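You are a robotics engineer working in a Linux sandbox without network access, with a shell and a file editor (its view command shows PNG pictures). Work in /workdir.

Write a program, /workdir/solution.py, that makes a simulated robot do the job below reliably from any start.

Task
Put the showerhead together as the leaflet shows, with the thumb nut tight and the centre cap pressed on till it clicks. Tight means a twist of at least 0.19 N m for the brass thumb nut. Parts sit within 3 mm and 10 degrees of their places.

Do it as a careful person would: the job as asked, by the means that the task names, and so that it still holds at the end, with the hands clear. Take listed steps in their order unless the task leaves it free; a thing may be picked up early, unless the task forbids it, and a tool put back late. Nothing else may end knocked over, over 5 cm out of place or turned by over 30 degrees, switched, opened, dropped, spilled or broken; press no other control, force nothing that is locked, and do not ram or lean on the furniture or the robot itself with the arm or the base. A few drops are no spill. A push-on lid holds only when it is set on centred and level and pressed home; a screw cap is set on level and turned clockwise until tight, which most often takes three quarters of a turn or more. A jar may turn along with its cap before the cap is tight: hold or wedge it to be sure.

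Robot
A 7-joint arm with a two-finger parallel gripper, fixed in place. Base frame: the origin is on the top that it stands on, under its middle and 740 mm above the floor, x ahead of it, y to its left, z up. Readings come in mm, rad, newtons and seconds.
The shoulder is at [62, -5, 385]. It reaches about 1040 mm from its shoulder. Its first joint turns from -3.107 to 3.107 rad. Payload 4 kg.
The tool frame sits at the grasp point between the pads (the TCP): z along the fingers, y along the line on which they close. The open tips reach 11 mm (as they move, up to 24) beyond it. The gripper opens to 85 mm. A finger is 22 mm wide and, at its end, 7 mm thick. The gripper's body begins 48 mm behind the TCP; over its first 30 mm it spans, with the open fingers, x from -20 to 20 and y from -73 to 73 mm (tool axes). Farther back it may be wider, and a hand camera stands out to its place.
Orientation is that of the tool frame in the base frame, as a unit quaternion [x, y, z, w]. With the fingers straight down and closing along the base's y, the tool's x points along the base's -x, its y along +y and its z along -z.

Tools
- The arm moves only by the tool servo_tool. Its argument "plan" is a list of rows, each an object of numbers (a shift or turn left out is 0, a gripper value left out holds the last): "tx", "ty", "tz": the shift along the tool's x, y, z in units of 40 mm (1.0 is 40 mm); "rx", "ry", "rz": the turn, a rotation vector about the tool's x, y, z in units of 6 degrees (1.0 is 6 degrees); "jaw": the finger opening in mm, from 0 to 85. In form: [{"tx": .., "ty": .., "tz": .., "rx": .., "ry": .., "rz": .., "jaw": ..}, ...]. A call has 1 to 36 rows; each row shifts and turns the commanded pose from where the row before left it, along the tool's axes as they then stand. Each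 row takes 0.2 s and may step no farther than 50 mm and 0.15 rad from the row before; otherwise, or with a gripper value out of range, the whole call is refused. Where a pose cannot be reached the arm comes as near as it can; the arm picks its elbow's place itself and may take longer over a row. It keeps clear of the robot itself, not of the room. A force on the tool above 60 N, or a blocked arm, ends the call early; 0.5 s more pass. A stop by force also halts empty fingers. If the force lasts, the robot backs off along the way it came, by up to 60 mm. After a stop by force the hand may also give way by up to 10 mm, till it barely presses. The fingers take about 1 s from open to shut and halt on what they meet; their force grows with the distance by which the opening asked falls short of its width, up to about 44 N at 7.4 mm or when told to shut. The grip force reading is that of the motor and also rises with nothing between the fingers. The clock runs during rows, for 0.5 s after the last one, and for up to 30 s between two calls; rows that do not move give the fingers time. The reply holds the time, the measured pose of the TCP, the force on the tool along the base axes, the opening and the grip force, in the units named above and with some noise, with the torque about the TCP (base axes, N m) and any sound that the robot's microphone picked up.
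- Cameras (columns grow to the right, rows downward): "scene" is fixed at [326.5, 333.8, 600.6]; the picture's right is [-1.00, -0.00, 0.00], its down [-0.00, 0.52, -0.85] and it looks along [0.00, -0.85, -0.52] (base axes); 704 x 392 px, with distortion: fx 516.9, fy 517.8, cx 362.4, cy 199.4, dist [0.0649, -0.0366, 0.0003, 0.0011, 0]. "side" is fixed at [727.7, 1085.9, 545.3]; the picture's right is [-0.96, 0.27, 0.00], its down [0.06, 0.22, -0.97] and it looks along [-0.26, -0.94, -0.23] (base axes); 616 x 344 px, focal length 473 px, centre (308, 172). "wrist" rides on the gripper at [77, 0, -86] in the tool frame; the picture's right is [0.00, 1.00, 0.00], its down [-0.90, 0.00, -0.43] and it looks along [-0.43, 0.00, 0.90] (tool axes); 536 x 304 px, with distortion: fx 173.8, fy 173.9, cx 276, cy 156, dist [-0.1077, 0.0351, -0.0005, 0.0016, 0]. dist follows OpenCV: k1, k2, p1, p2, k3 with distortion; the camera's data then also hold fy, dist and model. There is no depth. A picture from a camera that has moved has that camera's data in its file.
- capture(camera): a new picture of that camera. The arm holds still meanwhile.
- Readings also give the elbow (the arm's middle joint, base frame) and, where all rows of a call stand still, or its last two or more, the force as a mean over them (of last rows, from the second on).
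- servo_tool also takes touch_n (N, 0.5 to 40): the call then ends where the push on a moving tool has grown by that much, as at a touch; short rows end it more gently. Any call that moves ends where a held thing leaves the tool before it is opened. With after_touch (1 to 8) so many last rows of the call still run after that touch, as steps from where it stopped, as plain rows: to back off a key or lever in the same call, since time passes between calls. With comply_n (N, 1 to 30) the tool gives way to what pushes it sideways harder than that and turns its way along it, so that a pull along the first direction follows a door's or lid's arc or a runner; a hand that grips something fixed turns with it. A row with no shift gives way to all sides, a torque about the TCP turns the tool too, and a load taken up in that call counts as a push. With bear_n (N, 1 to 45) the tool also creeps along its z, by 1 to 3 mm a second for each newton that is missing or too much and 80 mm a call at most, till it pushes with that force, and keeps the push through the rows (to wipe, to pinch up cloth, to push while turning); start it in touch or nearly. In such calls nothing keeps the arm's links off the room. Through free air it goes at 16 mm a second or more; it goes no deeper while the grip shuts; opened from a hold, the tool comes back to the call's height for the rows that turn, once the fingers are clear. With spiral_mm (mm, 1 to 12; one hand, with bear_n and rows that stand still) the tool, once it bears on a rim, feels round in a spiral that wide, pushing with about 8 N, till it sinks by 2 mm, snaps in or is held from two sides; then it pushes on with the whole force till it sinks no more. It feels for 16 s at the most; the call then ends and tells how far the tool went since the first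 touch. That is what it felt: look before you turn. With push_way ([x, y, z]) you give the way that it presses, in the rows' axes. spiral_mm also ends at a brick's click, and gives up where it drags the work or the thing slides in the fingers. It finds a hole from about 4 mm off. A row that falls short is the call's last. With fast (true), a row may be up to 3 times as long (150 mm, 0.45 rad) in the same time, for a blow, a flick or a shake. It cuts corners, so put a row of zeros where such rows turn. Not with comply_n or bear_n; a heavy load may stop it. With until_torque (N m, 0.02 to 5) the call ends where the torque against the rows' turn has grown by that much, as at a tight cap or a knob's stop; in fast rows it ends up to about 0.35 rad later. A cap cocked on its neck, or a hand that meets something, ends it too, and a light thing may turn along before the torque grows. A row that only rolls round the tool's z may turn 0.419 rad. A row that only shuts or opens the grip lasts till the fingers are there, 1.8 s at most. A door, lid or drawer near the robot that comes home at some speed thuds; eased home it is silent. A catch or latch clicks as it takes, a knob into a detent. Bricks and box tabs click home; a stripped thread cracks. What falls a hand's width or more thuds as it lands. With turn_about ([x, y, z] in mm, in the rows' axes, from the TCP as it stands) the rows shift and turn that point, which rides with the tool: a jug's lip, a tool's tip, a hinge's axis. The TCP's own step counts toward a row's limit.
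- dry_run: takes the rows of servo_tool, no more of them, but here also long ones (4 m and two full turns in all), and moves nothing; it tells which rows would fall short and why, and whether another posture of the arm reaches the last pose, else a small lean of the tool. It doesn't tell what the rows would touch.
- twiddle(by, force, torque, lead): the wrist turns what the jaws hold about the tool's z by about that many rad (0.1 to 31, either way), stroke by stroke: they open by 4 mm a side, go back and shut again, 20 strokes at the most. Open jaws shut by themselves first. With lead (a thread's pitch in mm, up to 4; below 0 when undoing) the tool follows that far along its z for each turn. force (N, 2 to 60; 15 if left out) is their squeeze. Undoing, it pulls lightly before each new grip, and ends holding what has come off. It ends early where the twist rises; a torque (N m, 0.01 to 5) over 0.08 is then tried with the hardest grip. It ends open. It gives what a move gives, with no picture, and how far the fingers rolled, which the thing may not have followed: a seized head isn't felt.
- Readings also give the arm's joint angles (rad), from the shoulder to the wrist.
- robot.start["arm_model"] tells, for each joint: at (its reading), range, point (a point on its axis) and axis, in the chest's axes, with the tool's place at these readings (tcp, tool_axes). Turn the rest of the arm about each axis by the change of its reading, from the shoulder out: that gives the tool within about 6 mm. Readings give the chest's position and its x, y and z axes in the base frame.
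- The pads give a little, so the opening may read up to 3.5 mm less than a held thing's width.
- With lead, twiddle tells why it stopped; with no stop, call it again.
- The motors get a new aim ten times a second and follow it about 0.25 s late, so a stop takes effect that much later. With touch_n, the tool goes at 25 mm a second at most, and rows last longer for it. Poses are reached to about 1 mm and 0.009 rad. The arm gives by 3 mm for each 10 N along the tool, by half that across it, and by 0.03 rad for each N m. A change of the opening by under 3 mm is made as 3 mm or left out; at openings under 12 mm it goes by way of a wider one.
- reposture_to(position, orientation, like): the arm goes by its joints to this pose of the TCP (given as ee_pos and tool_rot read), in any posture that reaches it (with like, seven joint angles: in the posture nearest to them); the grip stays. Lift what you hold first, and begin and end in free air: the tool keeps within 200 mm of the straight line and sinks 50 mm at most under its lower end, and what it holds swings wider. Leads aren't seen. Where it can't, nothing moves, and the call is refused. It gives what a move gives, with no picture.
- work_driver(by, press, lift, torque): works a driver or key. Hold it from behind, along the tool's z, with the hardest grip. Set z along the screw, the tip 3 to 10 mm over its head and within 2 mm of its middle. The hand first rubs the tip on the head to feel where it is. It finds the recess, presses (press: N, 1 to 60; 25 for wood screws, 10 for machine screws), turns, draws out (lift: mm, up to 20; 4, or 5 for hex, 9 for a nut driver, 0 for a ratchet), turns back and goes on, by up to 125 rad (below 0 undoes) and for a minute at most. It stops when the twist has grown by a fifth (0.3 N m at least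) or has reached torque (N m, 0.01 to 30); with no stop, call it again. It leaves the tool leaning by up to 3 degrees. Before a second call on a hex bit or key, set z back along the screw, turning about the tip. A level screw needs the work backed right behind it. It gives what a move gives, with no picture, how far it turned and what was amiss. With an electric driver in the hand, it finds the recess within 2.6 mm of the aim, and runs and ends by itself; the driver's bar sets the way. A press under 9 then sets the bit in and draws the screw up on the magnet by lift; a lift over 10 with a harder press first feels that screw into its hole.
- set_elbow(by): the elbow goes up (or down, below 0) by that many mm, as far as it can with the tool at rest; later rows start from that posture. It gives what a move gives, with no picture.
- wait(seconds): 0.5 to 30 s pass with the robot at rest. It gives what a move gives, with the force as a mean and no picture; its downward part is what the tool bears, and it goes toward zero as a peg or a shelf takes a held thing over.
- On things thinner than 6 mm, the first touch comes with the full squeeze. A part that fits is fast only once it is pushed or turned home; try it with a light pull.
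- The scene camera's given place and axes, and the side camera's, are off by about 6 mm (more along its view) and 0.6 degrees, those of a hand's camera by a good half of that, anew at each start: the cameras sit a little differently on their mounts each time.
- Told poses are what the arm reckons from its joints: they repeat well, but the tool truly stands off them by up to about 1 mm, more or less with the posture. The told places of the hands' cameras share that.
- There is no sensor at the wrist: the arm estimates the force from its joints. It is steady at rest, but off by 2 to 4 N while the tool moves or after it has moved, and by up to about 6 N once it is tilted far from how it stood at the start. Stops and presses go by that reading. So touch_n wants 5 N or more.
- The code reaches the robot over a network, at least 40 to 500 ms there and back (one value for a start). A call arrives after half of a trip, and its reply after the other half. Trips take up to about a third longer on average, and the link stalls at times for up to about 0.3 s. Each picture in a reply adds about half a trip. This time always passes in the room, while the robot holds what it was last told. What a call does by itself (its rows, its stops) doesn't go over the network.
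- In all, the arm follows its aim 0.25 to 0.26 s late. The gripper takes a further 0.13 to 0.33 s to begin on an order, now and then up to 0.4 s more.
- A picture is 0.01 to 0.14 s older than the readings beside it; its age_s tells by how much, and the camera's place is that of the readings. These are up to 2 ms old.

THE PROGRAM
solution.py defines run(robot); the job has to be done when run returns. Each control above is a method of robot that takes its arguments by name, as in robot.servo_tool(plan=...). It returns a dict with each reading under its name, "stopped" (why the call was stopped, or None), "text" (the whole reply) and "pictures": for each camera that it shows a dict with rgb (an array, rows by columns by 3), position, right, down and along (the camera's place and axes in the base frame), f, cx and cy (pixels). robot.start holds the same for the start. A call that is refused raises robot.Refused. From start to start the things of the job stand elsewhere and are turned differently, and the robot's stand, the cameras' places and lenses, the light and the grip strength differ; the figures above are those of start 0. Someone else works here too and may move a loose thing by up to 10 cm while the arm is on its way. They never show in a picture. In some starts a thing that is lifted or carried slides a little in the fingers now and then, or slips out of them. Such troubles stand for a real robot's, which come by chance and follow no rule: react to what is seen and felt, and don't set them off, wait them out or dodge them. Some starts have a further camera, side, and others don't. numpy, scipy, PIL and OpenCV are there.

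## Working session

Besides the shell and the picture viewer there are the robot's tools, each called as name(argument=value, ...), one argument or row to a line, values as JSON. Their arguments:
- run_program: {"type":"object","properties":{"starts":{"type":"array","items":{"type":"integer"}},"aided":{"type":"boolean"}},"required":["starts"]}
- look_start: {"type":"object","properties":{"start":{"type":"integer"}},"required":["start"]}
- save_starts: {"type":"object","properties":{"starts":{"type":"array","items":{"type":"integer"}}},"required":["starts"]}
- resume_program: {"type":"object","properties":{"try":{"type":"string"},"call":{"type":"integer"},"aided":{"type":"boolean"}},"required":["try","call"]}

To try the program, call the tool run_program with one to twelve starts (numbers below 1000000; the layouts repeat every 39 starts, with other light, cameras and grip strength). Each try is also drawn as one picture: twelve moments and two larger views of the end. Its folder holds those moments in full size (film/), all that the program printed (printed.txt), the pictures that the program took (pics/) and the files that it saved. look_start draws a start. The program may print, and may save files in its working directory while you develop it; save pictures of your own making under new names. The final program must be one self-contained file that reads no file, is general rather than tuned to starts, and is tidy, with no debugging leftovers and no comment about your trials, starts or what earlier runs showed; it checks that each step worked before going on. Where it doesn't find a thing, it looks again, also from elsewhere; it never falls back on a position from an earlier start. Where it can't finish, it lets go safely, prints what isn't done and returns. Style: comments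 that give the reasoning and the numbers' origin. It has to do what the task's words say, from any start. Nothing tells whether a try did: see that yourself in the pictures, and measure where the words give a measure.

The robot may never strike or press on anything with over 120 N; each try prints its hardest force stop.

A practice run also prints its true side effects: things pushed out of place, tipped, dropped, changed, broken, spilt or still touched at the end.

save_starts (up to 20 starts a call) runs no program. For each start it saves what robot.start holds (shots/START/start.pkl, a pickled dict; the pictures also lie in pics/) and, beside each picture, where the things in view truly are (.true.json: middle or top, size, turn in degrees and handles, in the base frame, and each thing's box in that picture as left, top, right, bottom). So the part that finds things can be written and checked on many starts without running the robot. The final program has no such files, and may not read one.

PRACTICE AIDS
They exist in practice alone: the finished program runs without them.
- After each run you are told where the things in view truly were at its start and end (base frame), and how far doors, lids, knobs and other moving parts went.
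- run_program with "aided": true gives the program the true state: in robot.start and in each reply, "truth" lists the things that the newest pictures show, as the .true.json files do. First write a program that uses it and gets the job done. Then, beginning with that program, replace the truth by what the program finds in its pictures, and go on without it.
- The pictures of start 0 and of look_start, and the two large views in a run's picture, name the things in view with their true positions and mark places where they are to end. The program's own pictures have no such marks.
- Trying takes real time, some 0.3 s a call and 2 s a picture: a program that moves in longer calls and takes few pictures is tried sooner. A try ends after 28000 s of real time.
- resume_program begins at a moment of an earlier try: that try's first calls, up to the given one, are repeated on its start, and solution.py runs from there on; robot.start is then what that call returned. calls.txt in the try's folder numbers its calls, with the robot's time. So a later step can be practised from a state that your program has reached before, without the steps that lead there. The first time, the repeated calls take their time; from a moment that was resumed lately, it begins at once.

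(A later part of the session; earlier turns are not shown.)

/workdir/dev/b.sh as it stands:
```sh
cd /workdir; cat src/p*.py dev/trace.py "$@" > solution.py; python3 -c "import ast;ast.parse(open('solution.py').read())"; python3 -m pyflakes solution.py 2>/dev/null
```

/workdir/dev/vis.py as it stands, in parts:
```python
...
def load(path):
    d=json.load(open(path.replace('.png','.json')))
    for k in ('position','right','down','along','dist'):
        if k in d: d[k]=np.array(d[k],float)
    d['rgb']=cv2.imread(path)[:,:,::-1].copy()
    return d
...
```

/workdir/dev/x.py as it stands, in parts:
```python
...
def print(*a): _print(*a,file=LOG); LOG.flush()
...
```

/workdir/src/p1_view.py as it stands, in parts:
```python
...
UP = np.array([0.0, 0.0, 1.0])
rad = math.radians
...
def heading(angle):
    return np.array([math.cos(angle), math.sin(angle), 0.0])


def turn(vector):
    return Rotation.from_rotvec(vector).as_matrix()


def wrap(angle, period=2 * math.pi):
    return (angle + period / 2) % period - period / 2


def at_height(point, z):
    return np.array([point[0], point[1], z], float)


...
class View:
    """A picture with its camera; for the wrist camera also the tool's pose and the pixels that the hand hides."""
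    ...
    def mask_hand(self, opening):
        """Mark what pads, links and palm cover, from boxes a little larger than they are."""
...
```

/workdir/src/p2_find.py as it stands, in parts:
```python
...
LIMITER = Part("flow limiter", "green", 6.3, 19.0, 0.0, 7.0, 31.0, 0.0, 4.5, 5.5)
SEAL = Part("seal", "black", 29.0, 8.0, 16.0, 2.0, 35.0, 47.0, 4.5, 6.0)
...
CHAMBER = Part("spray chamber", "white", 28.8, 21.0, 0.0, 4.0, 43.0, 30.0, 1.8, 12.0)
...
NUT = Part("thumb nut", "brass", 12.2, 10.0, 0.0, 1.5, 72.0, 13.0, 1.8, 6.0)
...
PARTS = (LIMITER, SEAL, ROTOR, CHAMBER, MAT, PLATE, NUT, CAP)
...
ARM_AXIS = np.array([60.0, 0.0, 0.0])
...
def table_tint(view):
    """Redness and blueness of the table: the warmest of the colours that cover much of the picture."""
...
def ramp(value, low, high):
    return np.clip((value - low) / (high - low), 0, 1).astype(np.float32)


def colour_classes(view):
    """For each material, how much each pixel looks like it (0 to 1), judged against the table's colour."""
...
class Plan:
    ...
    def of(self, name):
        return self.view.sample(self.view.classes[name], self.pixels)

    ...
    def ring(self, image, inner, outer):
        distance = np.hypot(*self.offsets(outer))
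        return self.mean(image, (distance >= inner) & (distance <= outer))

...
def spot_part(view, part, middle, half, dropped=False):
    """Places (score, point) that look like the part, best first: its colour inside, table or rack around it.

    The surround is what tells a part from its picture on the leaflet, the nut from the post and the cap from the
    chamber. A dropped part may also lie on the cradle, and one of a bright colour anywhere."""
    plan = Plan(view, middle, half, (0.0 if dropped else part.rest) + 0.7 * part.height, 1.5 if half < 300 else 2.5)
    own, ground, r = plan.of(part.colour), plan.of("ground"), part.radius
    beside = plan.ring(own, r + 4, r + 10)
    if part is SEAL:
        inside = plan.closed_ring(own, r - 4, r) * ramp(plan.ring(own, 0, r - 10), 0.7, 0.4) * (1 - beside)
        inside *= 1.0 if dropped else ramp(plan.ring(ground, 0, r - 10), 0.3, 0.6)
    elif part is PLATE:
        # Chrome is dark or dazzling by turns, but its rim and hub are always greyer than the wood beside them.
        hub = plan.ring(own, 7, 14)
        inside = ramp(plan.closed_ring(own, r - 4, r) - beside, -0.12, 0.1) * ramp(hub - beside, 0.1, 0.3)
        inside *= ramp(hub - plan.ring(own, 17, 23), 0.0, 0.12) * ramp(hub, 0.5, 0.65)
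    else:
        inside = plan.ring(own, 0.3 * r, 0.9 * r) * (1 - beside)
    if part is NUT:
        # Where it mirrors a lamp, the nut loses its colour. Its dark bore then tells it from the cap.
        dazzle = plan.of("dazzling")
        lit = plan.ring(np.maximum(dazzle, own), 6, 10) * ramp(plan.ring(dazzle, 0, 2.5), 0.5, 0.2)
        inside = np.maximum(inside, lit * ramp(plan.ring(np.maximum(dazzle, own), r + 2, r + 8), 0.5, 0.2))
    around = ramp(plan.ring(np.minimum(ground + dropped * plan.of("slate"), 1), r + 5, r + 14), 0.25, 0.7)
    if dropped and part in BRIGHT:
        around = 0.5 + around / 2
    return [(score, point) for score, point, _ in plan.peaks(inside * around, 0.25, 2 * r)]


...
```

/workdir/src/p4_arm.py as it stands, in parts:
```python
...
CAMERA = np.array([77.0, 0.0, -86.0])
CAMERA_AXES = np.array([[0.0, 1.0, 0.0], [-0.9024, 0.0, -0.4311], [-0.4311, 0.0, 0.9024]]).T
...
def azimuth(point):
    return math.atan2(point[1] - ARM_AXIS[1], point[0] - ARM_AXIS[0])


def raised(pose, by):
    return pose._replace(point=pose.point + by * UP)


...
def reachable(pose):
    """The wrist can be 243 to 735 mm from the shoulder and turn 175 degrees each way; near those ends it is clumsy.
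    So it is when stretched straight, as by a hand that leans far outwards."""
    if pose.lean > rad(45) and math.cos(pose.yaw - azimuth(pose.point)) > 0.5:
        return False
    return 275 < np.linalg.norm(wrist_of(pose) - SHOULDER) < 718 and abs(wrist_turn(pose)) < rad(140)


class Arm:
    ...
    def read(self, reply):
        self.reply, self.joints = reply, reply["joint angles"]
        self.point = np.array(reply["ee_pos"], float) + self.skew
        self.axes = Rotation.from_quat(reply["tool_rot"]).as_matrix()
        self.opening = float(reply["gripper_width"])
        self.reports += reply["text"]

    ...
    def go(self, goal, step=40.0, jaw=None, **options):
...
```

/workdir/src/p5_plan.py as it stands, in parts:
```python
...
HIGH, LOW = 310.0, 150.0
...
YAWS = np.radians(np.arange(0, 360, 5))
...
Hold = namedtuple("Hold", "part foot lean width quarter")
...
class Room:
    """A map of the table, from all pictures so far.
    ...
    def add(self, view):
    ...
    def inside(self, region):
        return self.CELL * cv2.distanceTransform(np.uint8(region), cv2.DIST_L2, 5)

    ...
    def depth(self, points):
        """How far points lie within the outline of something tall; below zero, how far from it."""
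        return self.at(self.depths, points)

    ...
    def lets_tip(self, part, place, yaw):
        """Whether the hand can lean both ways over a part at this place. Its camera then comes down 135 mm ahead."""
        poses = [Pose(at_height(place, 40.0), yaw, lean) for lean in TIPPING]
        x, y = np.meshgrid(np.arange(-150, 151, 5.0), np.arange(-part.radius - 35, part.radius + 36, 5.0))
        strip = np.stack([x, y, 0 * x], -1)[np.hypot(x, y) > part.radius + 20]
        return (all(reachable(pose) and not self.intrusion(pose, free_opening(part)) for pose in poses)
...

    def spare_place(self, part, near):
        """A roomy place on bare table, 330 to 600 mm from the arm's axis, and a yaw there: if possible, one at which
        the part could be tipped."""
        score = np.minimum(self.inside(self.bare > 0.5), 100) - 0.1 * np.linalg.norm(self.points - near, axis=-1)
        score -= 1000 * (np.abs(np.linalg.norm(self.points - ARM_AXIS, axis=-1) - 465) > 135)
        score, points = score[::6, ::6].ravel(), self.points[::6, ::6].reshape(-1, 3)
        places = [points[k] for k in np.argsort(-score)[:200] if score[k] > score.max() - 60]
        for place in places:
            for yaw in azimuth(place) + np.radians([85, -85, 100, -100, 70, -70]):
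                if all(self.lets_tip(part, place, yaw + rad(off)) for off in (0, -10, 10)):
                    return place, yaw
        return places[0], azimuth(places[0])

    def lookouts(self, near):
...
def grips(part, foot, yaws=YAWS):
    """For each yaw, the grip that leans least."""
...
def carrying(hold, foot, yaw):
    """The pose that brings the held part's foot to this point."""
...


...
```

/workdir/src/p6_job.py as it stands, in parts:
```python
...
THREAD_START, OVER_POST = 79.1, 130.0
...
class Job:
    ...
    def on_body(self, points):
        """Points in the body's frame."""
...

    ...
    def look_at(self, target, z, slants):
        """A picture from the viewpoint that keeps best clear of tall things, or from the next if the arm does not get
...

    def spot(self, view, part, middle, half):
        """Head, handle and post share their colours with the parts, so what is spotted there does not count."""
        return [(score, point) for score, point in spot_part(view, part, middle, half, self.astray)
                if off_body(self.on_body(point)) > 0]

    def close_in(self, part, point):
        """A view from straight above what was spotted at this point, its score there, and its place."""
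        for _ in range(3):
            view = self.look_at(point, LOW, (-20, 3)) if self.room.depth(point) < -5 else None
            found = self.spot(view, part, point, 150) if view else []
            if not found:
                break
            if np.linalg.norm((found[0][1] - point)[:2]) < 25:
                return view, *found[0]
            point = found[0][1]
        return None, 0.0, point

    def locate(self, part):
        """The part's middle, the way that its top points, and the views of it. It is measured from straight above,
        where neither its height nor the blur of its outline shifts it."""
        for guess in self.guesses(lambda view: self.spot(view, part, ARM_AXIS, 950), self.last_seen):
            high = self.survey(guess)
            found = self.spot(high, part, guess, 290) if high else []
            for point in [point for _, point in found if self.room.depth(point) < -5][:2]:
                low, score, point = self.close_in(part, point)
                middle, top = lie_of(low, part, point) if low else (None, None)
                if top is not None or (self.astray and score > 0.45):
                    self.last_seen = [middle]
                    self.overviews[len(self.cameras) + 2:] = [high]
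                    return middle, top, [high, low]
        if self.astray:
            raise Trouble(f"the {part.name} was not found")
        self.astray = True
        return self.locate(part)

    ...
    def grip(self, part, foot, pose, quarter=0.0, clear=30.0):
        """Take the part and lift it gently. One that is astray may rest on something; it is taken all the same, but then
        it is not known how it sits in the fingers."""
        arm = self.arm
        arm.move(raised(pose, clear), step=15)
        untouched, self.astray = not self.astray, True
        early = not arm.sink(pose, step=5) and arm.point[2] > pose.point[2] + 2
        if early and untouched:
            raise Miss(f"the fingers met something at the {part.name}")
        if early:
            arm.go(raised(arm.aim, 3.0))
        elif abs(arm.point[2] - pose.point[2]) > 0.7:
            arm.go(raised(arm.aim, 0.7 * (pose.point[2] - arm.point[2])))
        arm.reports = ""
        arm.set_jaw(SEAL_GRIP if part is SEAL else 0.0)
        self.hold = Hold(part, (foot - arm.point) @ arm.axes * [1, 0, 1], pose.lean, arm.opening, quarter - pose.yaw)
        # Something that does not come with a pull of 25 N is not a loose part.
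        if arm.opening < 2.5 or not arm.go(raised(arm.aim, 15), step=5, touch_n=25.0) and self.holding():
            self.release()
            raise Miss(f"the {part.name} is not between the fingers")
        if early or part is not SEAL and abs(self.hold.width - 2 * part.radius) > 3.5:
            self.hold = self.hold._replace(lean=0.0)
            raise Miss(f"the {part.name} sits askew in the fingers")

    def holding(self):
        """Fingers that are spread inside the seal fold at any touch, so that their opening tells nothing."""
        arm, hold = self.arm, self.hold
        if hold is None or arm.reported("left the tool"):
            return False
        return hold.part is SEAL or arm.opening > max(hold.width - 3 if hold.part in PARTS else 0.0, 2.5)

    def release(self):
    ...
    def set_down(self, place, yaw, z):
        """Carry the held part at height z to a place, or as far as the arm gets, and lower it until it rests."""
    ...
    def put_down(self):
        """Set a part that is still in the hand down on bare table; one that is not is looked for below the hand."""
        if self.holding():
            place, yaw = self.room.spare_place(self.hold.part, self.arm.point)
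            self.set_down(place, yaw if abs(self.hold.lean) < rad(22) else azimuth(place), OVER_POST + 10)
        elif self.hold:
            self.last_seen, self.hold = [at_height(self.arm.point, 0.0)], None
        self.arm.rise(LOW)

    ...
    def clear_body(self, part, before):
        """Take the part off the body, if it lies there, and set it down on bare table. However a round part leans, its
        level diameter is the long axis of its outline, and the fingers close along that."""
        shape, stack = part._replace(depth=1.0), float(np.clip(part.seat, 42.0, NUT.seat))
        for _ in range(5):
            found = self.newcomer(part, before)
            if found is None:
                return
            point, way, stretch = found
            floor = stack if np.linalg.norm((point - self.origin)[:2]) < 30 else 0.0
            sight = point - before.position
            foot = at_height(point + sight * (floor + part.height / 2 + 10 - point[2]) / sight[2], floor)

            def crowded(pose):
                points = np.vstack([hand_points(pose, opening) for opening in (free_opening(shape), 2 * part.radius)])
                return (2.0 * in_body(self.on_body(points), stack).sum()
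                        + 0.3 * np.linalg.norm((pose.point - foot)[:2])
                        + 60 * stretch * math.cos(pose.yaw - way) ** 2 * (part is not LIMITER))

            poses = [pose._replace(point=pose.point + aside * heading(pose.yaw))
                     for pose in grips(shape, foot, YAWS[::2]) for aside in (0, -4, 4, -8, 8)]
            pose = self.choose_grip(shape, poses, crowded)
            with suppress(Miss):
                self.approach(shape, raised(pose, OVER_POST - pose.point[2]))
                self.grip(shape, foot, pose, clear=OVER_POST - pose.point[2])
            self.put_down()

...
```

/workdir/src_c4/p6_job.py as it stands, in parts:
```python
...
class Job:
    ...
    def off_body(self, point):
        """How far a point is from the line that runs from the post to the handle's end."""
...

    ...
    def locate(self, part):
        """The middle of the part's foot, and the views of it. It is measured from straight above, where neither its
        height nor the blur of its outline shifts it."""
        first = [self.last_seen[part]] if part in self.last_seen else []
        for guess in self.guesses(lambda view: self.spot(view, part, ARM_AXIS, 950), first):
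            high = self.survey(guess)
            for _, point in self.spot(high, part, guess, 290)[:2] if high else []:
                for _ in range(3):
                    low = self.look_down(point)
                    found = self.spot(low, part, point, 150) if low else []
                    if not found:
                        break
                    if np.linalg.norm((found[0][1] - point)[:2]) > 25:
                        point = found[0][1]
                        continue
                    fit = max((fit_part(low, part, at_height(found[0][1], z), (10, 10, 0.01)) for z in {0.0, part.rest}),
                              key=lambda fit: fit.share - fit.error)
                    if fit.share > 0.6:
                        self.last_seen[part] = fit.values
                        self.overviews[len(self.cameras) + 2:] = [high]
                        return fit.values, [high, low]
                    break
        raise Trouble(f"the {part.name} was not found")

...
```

View /workdir/dev/o.png

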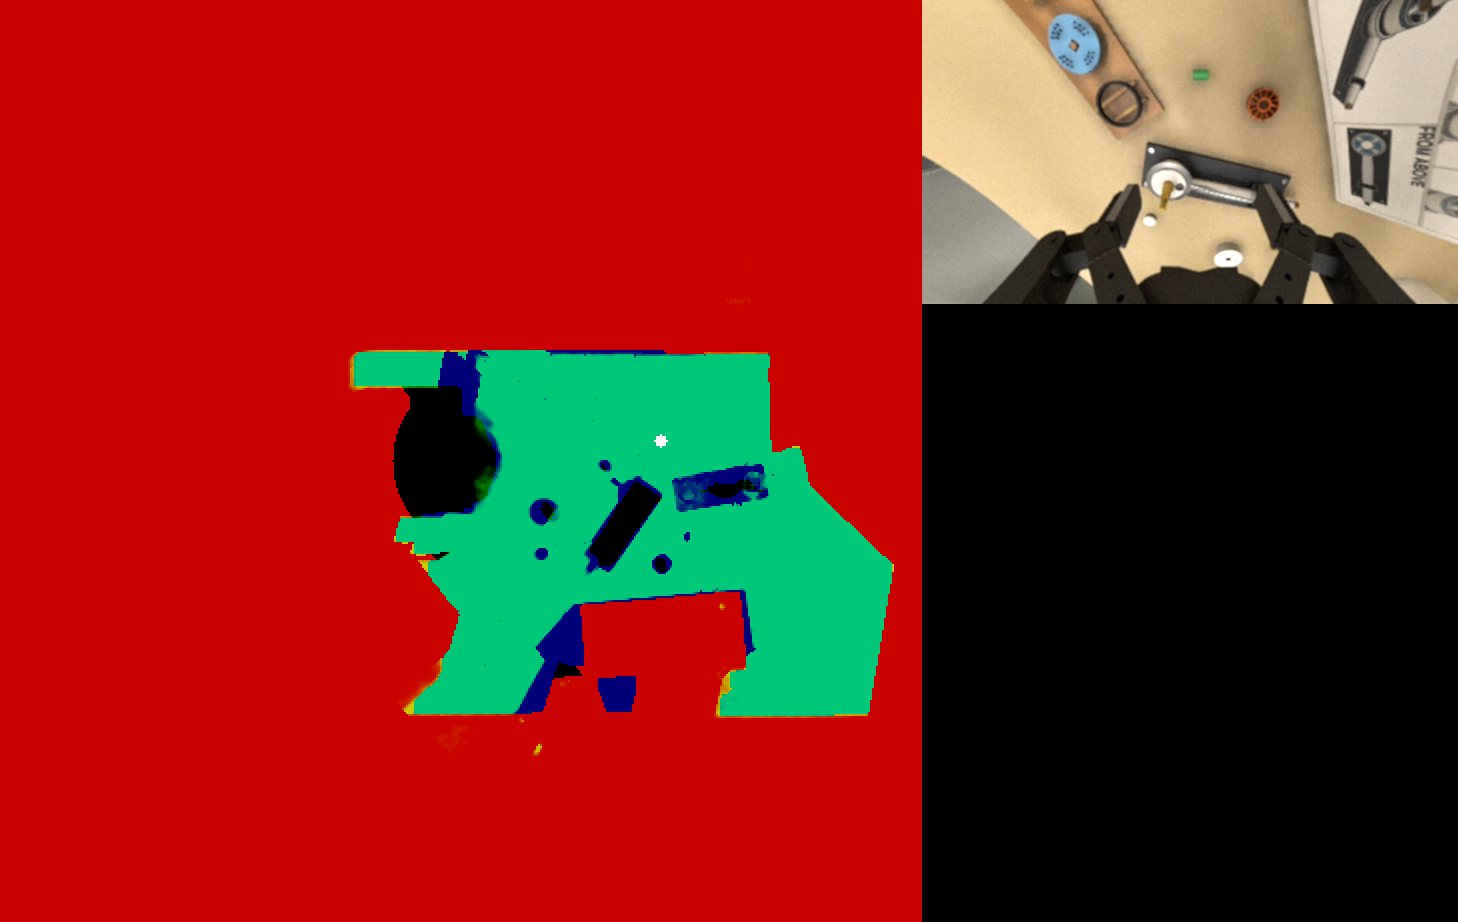

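```bash
cd /workdir; python3 - <<'EOF'
import re
def sub(f,a,b):
    s=open(f).read(); assert s.count(a)==1,(f,a,s.count(a)); open(f,'w').write(s.replace(a,b))
# chamber is not looked for on the rack
sub('src/p2_find.py','''    if part is NUT:
        # Where it mirrors''','''    if part is CHAMBER:
        # What is as large and as bright, but on the rack, is the plate.
        inside *= ramp(plan.ring(plan.of("oak"), 0, r + 10), 0.16, 0.08)
    if part is NUT:
        # Where it mirrors''')
sub('src/p5_plan.py','''    def spare_place(self, part, near):
        """A roomy place on bare table, 330 to 600 mm from the arm's axis, and a yaw there: if possible, one at which
        the part could be tipped."""
        score = np.minimum(self.inside(self.bare > 0.5), 100) - 0.1 * np.linalg.norm(self.points - near, axis=-1)
        score -= 1000 * (np.abs(np.linalg.norm(self.points - ARM_AXIS, axis=-1) - 465) > 135)
        score, points = score[::6, ::6].ravel(), self.points[::6, ::6].reshape(-1, 3)
        places = [points[k] for k in np.argsort(-score)[:200] if score[k] > score.max() - 60]
        for place in places:
            for yaw in azimuth(place) + np.radians([85, -85, 100, -100, 70, -70]):
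                if all(self.lets_tip(part, place, yaw + rad(off)) for off in (0, -10, 10)):
                    return place, yaw
        return places[0], azimuth(places[0])
''','''    def spare_place(self, hold, near):
        """A roomy place on bare table, 330 to 650 mm from the arm's axis, and a yaw at which the held part can be set
        down there: if possible, one at which it could then be tipped, even if it lies 10 degrees off."""
        score = np.minimum(self.inside(self.bare > 0.5), 100) - 0.1 * np.linalg.norm(self.points - near, axis=-1)
        score -= 1000 * (np.abs(np.linalg.norm(self.points - ARM_AXIS, axis=-1) - 490) > 160)
        score, points = score[::6, ::6].ravel(), self.points[::6, ::6].reshape(-1, 3)
        options = [(points[k], azimuth(points[k]) + rad(side * degrees)) for k in np.argsort(-score)[:300]
                   if score[k] > score.max() - 90 for degrees in (85, 100, 70, 115, 130, 0) for side in (1, -1)]
        for offs in ((0, -10, 10), (0,), ()):
            for place, yaw in options:
                if (all(self.lets_tip(hold.part, place, yaw + rad(off)) for off in offs)
                        and all(reachable(carrying(hold, place + z * UP, yaw)) for z in (0, 120))):
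                    return place, yaw
        return options[0]
''')
sub('src/p6_job.py','''    def spot(self, view, part, middle, half):
        """Head, handle and post share their colours with the parts, so what is spotted there does not count."""
        return [(score, point) for score, point in spot_part(view, part, middle, half, self.astray)
                if off_body(self.on_body(point)) > 0]
''','''    def spot(self, view, part, middle, half, depth=-5.0):
        """Body and leaflet share their colours with the parts, so what is spotted there does not count."""
        return [(score, point) for score, point in spot_part(view, part, middle, half, self.astray)
                if off_body(self.on_body(point)) > 0 and self.room.depth(point) < depth]
''')
sub('src/p6_job.py','''            view = self.look_at(point, LOW, (-20, 3)) if self.room.depth(point) < -5 else None
''','''            view = self.look_at(point, LOW, (-20, 3))
''')
sub('src/p6_job.py','''self.spot(view, part, ARM_AXIS, 950), self.last_seen):''','''self.spot(view, part, ARM_AXIS, 950, math.inf), self.last_seen):''')
sub('src/p6_job.py','''            found = self.spot(high, part, guess, 290) if high else []
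            for point in [point for _, point in found if self.room.depth(point) < -5][:2]:
''','''            for _, point in self.spot(high, part, guess, 290)[:2] if high else []:
''')
sub('src/p6_job.py','''        if arm.opening < 2.5 or not arm.go(raised(arm.aim, 15), step=5, touch_n=25.0) and self.holding():
''','''        if not (self.holding() and arm.go(raised(arm.aim, 15), step=5, touch_n=25.0) and self.holding()):
''')
sub('src/p6_job.py','''if hold.part in PARTS else 0.0, 2.5)''','''if hold.part in PARTS else 0.0, 0.8)''')
sub('src/p6_job.py','''            place, yaw = self.room.spare_place(self.hold.part, self.arm.point)
            self.set_down(place, yaw if abs(self.hold.lean) < rad(22) else azimuth(place), OVER_POST + 10)
        elif self.hold:
            self.last_seen, self.hold = [at_height(self.arm.point, 0.0)], None
''','''            self.set_down(*self.room.spare_place(self.hold, self.arm.point), OVER_POST + 10)
        elif self.hold:
            # Fingers that lose their part close on whatever comes next, such as the post.
            self.last_seen = [at_height(self.arm.point, 0.0)]
            self.release()
''')
sub('src/p6_job.py','''        level diameter is the long axis of its outline, and the fingers close along that."""
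        shape, stack = part._replace(depth=1.0), float(np.clip(part.seat, 42.0, NUT.seat))
''','''        level diameter is the long axis of its outline, and the fingers close along that. The seal, which may hang round
        the post, is taken by its 4 mm wall at one end of that diameter."""
        shape, stack = part._replace(depth=1.0), float(np.clip(part.seat, 42.0, NUT.seat))
        shape, ends = (shape._replace(radius=2.5), (-27.0, 27.0)) if part is SEAL else (shape, (0.0,))
''')
sub('src/p6_job.py','''            poses = [pose._replace(point=pose.point + aside * heading(pose.yaw))
                     for pose in grips(shape, foot, YAWS[::2]) for aside in (0, -4, 4, -8, 8)]
''','''            poses = [pose._replace(point=pose.point + turn(UP * pose.yaw) @ [aside, end, 0.0])
                     for pose in grips(shape, foot, YAWS[::2]) for aside in (0, -4, 4, -8, 8) for end in ends]
''')
EOF
cat > dev/t41.py <<'EOF'
exec(open('/workdir/dev/sh.py').read())
for st in range(39):
    room=Room()
    start=pickle.load(open(f'/workdir/shots/{st}/start.pkl','rb'))
    for n,p in start['pictures'].items():
        v=View(p)
        if n=='wrist':
            axes = v.told_axes @ CAMERA_AXES.T; v.tool = (v.told_position - axes @ CAMERA, axes); v.mask_hand(85)
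        v.tint=table_tint(v); v.classes=colour_classes(v); room.add(v)
    out=[]
    for p in (LIMITER,CHAMBER):
        t=time.time(); h=Hold(p,np.array([0,0,25.]),0.0,10,0)
        pl,yaw=room.spare_place(h,np.array([400,-100,100.]))
        out.append(f"{pl[:2]} {math.degrees(wrap(yaw-azimuth(pl))):.0f} {[int(room.lets_tip(p,pl,yaw+rad(o))) for o in (0,-10,10)]} {time.time()-t:.1f}s")
    print(st,*out)
EOF
python3 dev/t41.py
```

```text
0 [ 350. -190.] 85 [0, 0, 0] 0.4s [ 350. -190.] 85 [0, 0, 0] 0.4s
1 [ 320. -220.] 85 [1, 1, 1] 0.1s [ 320. -280.] -115 [1, 0, 0] 0.6s
2 [  50. -340.] -100 [1, 1, 1] 0.1s [-160. -430.] -100 [1, 1, 1] 0.2s
3 [ -10. -430.] -85 [1, 1, 1] 0.1s [  20. -400.] 100 [1, 0, 0] 0.6s
4 [ 290. -250.] 85 [0, 0, 0] 0.7s [ 290. -250.] 85 [0, 0, 0] 0.6s
5 [  50. -340.] 85 [1, 1, 1] 0.1s [  50. -340.] -85 [1, 1, 1] 0.1s
6 [ 470. -400.] 85 [1, 1, 1] 0.1s [ 470. -400.] 85 [1, 1, 1] 0.1s
7 [ 440. -490.] 70 [1, 0, 0] 0.3s [ 440. -490.] 70 [1, 0, 0] 0.4s
8 [ 290. -250.] 85 [1, 1, 1] 0.2s [ 380. -100.] 85 [0, 0, 0] 0.6s
9 [ -70. -310.] 70 [1, 0, 0] 0.4s [ 440. -190.] 85 [0, 0, 0] 0.5s
10 [ 440. -220.] 85 [0, 0, 0] 0.6s [ 440. -220.] 85 [0, 0, 0] 0.6s
11 [ 350. -370.] 85 [0, 0, 0] 1.0s [ 350. -370.] 85 [0, 0, 0] 1.1s
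12 [410. -70.] 85 [1, 1, 1] 0.0s [ 350. -160.] 85 [1, 1, 1] 0.0s
13 [410. 110.] -85 [1, 1, 1] 0.1s [380. 110.] -85 [1, 1, 1] 0.1s
14 [380. 110.] -85 [1, 1, 1] 0.0s [380. 140.] -85 [1, 1, 1] 0.0s
15 [-160. -250.] -85 [1, 1, 1] 0.0s [-160. -250.] -85 [1, 1, 1] 0.0s
16 [ 410. -400.] 100 [1, 1, 1] 0.1s [ 410. -400.] 100 [1, 0, 0] 0.4s
17 [ 290. -250.] 70 [1, 0, 0] 0.3s [ 290. -250.] 70 [1, 0, 0] 0.3s
18 [ 470. -460.] 85 [0, 0, 0] 1.0s [ 470. -460.] 85 [0, 0, 0] 1.2s
19 [ 470. -370.] 85 [0, 0, 0] 1.3s [ 470. -370.] 85 [0, 0, 0] 0.9s
20 [-100. -310.] 85 [1, 1, 1] 0.1s [-130. -280.] 85 [1, 1, 1] 0.1s
21 [ 230. -370.] -70 [1, 0, 1] 0.5s [440.  80.] 85 [0, 0, 0] 0.8s
22 [ 410. -520.] 85 [1, 1, 1] 0.1s [ 410. -520.] 85 [1, 1, 1] 0.1s
23 [ 500. -400.] 100 [1, 0, 0] 0.3s [ 530. -430.] 85 [1, 0, 0] 0.4s
24 [410. -40.] 100 [1, 1, 1] 0.0s [410. -10.] 100 [1, 1, 1] 0.1s
25 [ -10. -340.] -85 [1, 1, 1] 0.1s [ -10. -340.] -85 [1, 0, 0] 0.5s
26 [-130. -370.] -85 [1, 1, 1] 0.1s [-130. -370.] -85 [1, 1, 1] 0.1s
27 [ 410. -280.] 85 [0, 0, 0] 0.5s [ 410. -280.] 85 [0, 0, 0] 0.5s
28 [ -40. -340.] 100 [1, 0, 0] 0.4s [ -70. -310.] 70 [1, 0, 0] 0.4s
29 [ 440. -370.] 115 [1, 0, 0] 0.4s [ 380. -160.] 85 [0, 0, 0] 0.6s
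30 [320. 230.] 85 [0, 0, 0] 0.9s [320. 230.] 85 [0, 0, 0] 1.0s
31 [ 290. -250.] 70 [1, 0, 0] 0.3s [ 380. -160.] 85 [0, 0, 0] 0.5s
32 [ -70. -430.] 85 [1, 1, 1] 0.1s [-100. -400.] 85 [1, 1, 1] 0.1s
33 [ -40. -340.] -85 [1, 1, 1] 0.1s [ -40. -340.] -70 [1, 1, 1] 0.1s
34 [650. 260.] -85 [1, 0, 0] 0.6s [380. 410.] 115 [1, 0, 0] 0.7s
35 [ -70. -310.] -70 [1, 1, 1] 0.1s [-130. -280.] 85 [1, 1, 1] 0.1s
36 [ -40. -340.] -70 [1, 1, 1] 0.0s [ -70. -310.] 85 [1, 1, 1] 0.0s
37 [ 230. -400.] -100 [1, 1, 1] 0.1s [ 230. -400.] -100 [1, 1, 1] 0.1s
38 [ 410. -520.] 85 [1, 0, 1] 0.3s [ 440. -520.] 85 [1, 0, 0] 0.3s
```

```bash
cd /workdir; sh dev/b.sh
```

```text
(no output)
```

run_program(
  starts=[1,2,3,5,6,7],
  aided=true,
)

```text
start 1: the program ran to its end; ended at 625 s after 314 calls; force stops 0; side effects: none; picture: runs/034_start1/film.png
truly, at the start (base frame, mm): green flow limiter middle [414.0, -684.0, 10.0], turned -140.0 degrees; black seal middle [422.0, -532.0, 20.0], turned 137.0 degrees; orange rotor middle [502.0, -389.0, 5.0], turned -79.0 degrees; white spray chamber middle [32.0, -421.0, 11.0], turned 83.0 degrees; blue nozzle mat middle [479.0, -584.0, 25.0], turned 157.0 degrees; chrome face plate middle [537.0, -637.0, 22.0], turned 122.0 degrees; brass thumb nut middle [350.0, -285.0, 5.0], turned 107.0 degrees; white centre cap middle [174.0, -365.0, 7.0], turned -16.0 degrees
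truly, at the end (base frame, mm): green flow limiter middle [338.0, -427.0, 41.0], turned -43.0 degrees; black seal middle [354.0, -424.0, 39.0], turned 159.0 degrees; orange rotor middle [354.0, -425.0, 55.0], turned -94.0 degrees; white spray chamber middle [354.0, -424.0, 53.0], turned 122.0 degrees; blue nozzle mat middle [354.0, -424.0, 68.0], turned -173.0 degrees; chrome face plate middle [354.0, -424.0, 70.0], turned 96.0 degrees; brass thumb nut middle [354.0, -424.0, 77.0], turned 73.0 degrees; white centre cap middle [354.0, -424.0, 90.0], turned 50.0 degrees; oak peg board middle [479.0, -584.0, 13.0], turned 138.0 degrees; leaflet middle [170.0, -740.0, 133.0], turned 119.0 degrees
The showerhead is put together.

start 2: the program ran to its end; ended at 574 s after 291 calls; force stops 0; side effects: none; picture: runs/034_start2/film.png
truly, at the start (base frame, mm): green flow limiter middle [108.0, -489.0, 10.0], turned 130.0 degrees; black seal middle [160.0, -719.0, 20.0], turned 166.0 degrees; orange rotor middle [227.0, -358.0, 5.0], turned 105.0 degrees; white spray chamber middle [42.0, -462.0, 11.0], turned 86.0 degrees; blue nozzle mat middle [236.0, -738.0, 25.0], turned -174.0 degrees; chrome face plate middle [312.0, -757.0, 22.0], turned 151.0 degrees; brass thumb nut middle [202.0, -489.0, 5.0], turned 108.0 degrees; white centre cap middle [-51.0, -381.0, 7.0], turned -12.0 degrees; kitchen roll middle [-467.0, -467.0, 115.0], turned 135.0 degrees
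truly, at the end (base frame, mm): green flow limiter middle [197.0, -569.0, 41.0], turned 123.0 degrees; black seal middle [212.0, -566.0, 39.0], turned -105.0 degrees; orange rotor middle [213.0, -566.0, 55.0], turned 90.0 degrees; white spray chamber middle [213.0, -566.0, 53.0], turned 126.0 degrees; blue nozzle mat middle [212.0, -566.0, 68.0], turned -173.0 degrees; chrome face plate middle [212.0, -566.0, 70.0], turned -176.0 degrees; brass thumb nut middle [212.0, -566.0, 77.0], turned 51.0 degrees; white centre cap middle [212.0, -566.0, 90.0], turned 18.0 degrees; oak peg board middle [236.0, -738.0, 13.0], turned 166.0 degrees; leaflet middle [29.0, -886.0, 133.0], turned 125.0 degrees
The showerhead is put together.

start 3: the program ran to its end; ended at 701 s after 313 calls; force stops 0; side effects: none; picture: runs/034_start3/film.png
truly, at the start (base frame, mm): green flow limiter middle [406.0, -453.0, 10.0], turned 119.0 degrees; black seal middle [308.0, -583.0, 20.0], turned 146.0 degrees; orange rotor middle [518.0, -592.0, 5.0], turned -90.0 degrees; white spray chamber middle [75.0, -258.0, 11.0], turned 36.0 degrees; blue nozzle mat middle [373.0, -627.0, 25.0], turned 166.0 degrees; chrome face plate middle [437.0, -671.0, 22.0], turned 131.0 degrees; brass thumb nut middle [175.0, -370.0, 5.0], turned 173.0 degrees; white centre cap middle [393.0, -341.0, 7.0], turned 0.0 degrees
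truly, at the end (base frame, mm): green flow limiter middle [303.0, -463.0, 41.0], turned -3.0 degrees; black seal middle [319.0, -459.0, 39.0], turned 162.0 degrees; orange rotor middle [319.0, -460.0, 55.0], turned -100.0 degrees; white spray chamber middle [318.0, -460.0, 53.0], turned 60.0 degrees; blue nozzle mat middle [318.0, -459.0, 68.0], turned -173.0 degrees; chrome face plate middle [319.0, -460.0, 70.0], turned 99.0 degrees; brass thumb nut middle [318.0, -459.0, 77.0], turned -164.0 degrees; white centre cap middle [318.0, -459.0, 90.0], turned -15.0 degrees; oak peg board middle [373.0, -627.0, 13.0], turned 146.0 degrees; leaflet middle [29.0, -655.0, 133.0], turned 156.0 degrees
The showerhead is put together.

start 5: the program ran to its end; ended at 562 s after 309 calls; force stops 0; side effects: none; picture: runs/034_start5/film.png
truly, at the start (base frame, mm): green flow limiter middle [535.0, -560.0, 10.0], turned -165.0 degrees; black seal middle [411.0, -623.0, 20.0], turned 133.0 degrees; orange rotor middle [167.0, -621.0, 5.0], turned -103.0 degrees; white spray chamber middle [362.0, -283.0, 11.0], turned 63.0 degrees; blue nozzle mat middle [464.0, -680.0, 25.0], turned 153.0 degrees; chrome face plate middle [517.0, -737.0, 22.0], turned 118.0 degrees; brass thumb nut middle [240.0, -351.0, 5.0], turned 77.0 degrees; white centre cap middle [418.0, -415.0, 7.0], turned 20.0 degrees; leaflet middle [11.0, -684.0, 133.0], turned 139.0 degrees; kitchen roll middle [-360.0, -361.0, 115.0], turned 135.0 degrees
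truly, at the end (base frame, mm): green flow limiter middle [303.0, -462.0, 41.0], turned -103.0 degrees; black seal middle [319.0, -459.0, 39.0], turned -123.0 degrees; orange rotor middle [319.0, -460.0, 55.0], turned -177.0 degrees; white spray chamber middle [318.0, -460.0, 53.0], turned 47.0 degrees; blue nozzle mat middle [318.0, -459.0, 68.0], turned -174.0 degrees; chrome face plate middle [318.0, -459.0, 70.0], turned 94.0 degrees; brass thumb nut middle [318.0, -459.0, 77.0], turned 2.0 degrees; white centre cap middle [318.0, -459.0, 90.0], turned -17.0 degrees; oak peg board middle [464.0, -680.0, 13.0], turned 133.0 degrees; leaflet middle [11.0, -684.0, 133.0], turned 139.0 degrees
The showerhead is put together.

start 6: the program ran to its end; ended at 540 s after 300 calls; force stops 0; side effects: none; picture: runs/034_start6/film.png
truly, at the start (base frame, mm): green flow limiter middle [283.0, -318.0, 10.0], turned 60.0 degrees; black seal middle [244.0, -513.0, 20.0], turned 136.0 degrees; orange rotor middle [373.0, -267.0, 5.0], turned 54.0 degrees; white spray chamber middle [46.0, -278.0, 11.0], turned 59.0 degrees; blue nozzle mat middle [300.0, -567.0, 25.0], turned 156.0 degrees; chrome face plate middle [356.0, -621.0, 22.0], turned 121.0 degrees; brass thumb nut middle [170.0, -296.0, 5.0], turned -146.0 degrees; white centre cap middle [339.0, -355.0, 7.0], turned -87.0 degrees; leaflet middle [28.0, -674.0, 133.0], turned 119.0 degrees; kitchen roll middle [-431.0, -290.0, 115.0], turned 135.0 degrees
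truly, at the end (base frame, mm): green flow limiter middle [232.0, -392.0, 41.0], turned -155.0 degrees; black seal middle [247.0, -389.0, 39.0], turned 156.0 degrees; orange rotor middle [248.0, -389.0, 55.0], turned 40.0 degrees; white spray chamber middle [248.0, -389.0, 53.0], turned 99.0 degrees; blue nozzle mat middle [248.0, -389.0, 68.0], turned -174.0 degrees; chrome face plate middle [247.0, -389.0, 70.0], turned 96.0 degrees; brass thumb nut middle [248.0, -389.0, 77.0], turned 145.0 degrees; white centre cap middle [248.0, -389.0, 90.0], turned -37.0 degrees; oak peg board middle [300.0, -567.0, 13.0], turned 136.0 degrees; leaflet middle [28.0, -674.0, 133.0], turned 119.0 degrees
The showerhead is put together.

start 7: the program ran to its end; ended at 667 s after 319 calls; force stops 0; side effects: none; picture: runs/034_start7/film.png
truly, at the start (base frame, mm): green flow limiter middle [219.0, -329.0, 10.0], turned -128.0 degrees; black seal middle [391.0, -639.0, 20.0], turned 113.0 degrees; orange rotor middle [123.0, -633.0, 5.0], turned 67.0 degrees; white spray chamber middle [56.0, -395.0, 11.0], turned -12.0 degrees; blue nozzle mat middle [421.0, -711.0, 25.0], turned 133.0 degrees; chrome face plate middle [451.0, -783.0, 22.0], turned 98.0 degrees; brass thumb nut middle [176.0, -422.0, 5.0], turned 98.0 degrees; white centre cap middle [106.0, -319.0, 7.0], turned -31.0 degrees; oak peg board middle [421.0, -711.0, 13.0], turned 113.0 degrees
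truly, at the end (base frame, mm): green flow limiter middle [232.0, -534.0, 41.0], turned 116.0 degrees; black seal middle [247.0, -531.0, 39.0], turned 148.0 degrees; orange rotor middle [248.0, -531.0, 55.0], turned 57.0 degrees; white spray chamber middle [248.0, -531.0, 53.0], turned 8.0 degrees; blue nozzle mat middle [247.0, -530.0, 68.0], turned 97.0 degrees; chrome face plate middle [248.0, -530.0, 70.0], turned 96.0 degrees; brass thumb nut middle [247.0, -530.0, 77.0], turned 31.0 degrees; white centre cap middle [247.0, -530.0, 90.0], turned -25.0 degrees; oak peg board middle [421.0, -711.0, 13.0], turned 113.0 degrees; leaflet middle [-48.0, -741.0, 133.0], turned 148.0 degrees
The showerhead is put together.
```

```bash
cd /workdir; python3 dev/s.py 034 | cut -c1-900; for r in runs/034*; do echo $r; grep -a "until_torque" $r/log.txt | sed -E "s/.*Tz ([-0-9.]*) w ([0-9.]*) g ([0-9.]*).*until_torque': ([0-9.]*)\}(.*)/\1 \5/; s/\['stopped in row/R/; s/: the .*//" | tr '\n' '|' | cut -c1-400; echo; done
```

```text
== 034_start1 The showerhead is put together.
   limi: G12 !flow limiter is not between fingers! G-4 14.7 32.1 top-0.6 | seal: G 31.1 36.7 top-0.3 | roto: G 14.3 49.8 top-0.8 | cham: G 15.3 52.6 53.4 42.9 top-0.4 | mat: G4 35.3 64.3 top-0.4 | plat: G16 35.1 69.7 top-0.6 | nut: G 14.3 79.3 screwT top-0.6 | cap: G 15.6 <snap> 82.9 79.5 top-0.7
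== 034_start2 The showerhead is put together.
   limi: G 15.0 32.6 top-0.7 | seal: G4 30.4 37.4 top-0.4 | roto: G 14.7 50.2 top-0.9 | cham: G 15.6 43.2 top-0.5 | mat: G8 35.7 63.9 top-0.7 | plat: G16 34.8 69.5 top-0.7 | nut: G 14.5 79.1 screwT top-0.6 | cap: G 14.7 <snap> 82.5 79.4 top-0.9
== 034_start3 The showerhead is put together.
   limi: G 15.5 32.1 top-0.8 | seal: G 30.9 36.9 top-0.6 | roto: G8 14.3 50.6 top-1.2 | cham: G-4 15.6 43.0 top-0.7 | mat: G 34.8 69.5 70.1 64.0 top-1.0 | plat: G12 34.6 69.6 top-0.9 | nut: G 15.5 79.1 screwT top-1.0 | cap: G 15.0 <snap> 82.9 79.2 top-1.1
== 034_start5 The showerhead is put together.
   limi: G4 15.1 33.0 top+0.1 | seal: G 31.0 37.0 top+0.5 | roto: G 15.6 49.9 top-0.0 | cham: G 14.9 43.3 top+0.5 | mat: G16 35.3 65.4 top+0.1 | plat: G32 34.9 70.8 71.2 69.7 top+0.4 | nut: G 15.9 79.5 screwT top+0.5 | cap: G 15.6 84.1 <snap> 81.7 top+0.0
== 034_start6 The showerhead is put together.
   limi: G 16.0 33.8 top-1.2 | seal: G 31.6 36.8 top-1.0 | roto: G 15.4 50.2 top-1.3 | cham: G 14.6 42.6 top-1.0 | mat: G 34.1 69.4 70.4 69.6 63.9 top-1.0 | plat: G 35.5 68.2 top-1.2 | nut: G 15.0 79.3 screwT top-1.4 | cap: G 15.3 83.9 <snap> 82.2 top-1.1
== 034_start7 The showerhead is put together.
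   limi: G !flow limiter is no longer where it was! G 15.4 32.5 top-0.7 | seal: G4 30.9 36.9 top-0.2 | roto: G 15.0 49.7 top-0.7 | cham: G 15.6 52.0 53.0 43.2 top-0.2 | mat: G16 34.7 69.0 69.7 63.8 top-0.6 | plat: G32 34.7 69.8 top-0.8 | nut: G 14.7 79.2 screwT top-0.6 | cap: G 14.8 83.9 <snap> 79.5 top-1.0
runs/034_start1
0.03   |-0.05  R 6|-0.1   |-0.04   |-0.1   |0.0   |-0.09   |0.0   |-0.03   |-0.11   |0.0   |-0.06  R 21|-0.12  R 6|

runs/034_start2
0.04   |-0.21   |-0.18   |-0.03   |-0.13   |0.02   |-0.15   |-0.11   |-0.06   |-0.05   |-0.18  R 16|-0.12  R 6|-0.05  R 5|

runs/034_start3
0.07   |-0.24   |0.0  R 15|-0.27   |0.03   |-0.16   |-0.03   |0.06  R 15|-0.15   |-0.17  R 30|0.14   |-0.07  R 33|0.09  R 8|-0.19  R 4|-0.21  R 3|

runs/034_start5
0.1   |0.04   |0.1   |0.07   |0.1   |0.1  R 4|0.06   |0.08  R 11|-0.13  R 23|0.07   |0.08   |0.08  R 32|-0.08  R 27|0.0  R 17|0.18  R 2|

runs/034_start6
-0.03   |0.1   |-0.04   |0.16   |0.06   |0.02   |0.04   |0.0   |0.05   |-0.05   |0.04  R 16|-0.15  R 5|-0.09  R 2|

runs/034_start7
-0.13   |-0.02   |-0.12   |-0.05   |-0.06   |0.02   |-0.13   |0.04   |0.01   |-0.05   |0.06  R 15|-0.25  R 7|-0.2  R 4|-0.21  R 4|
```

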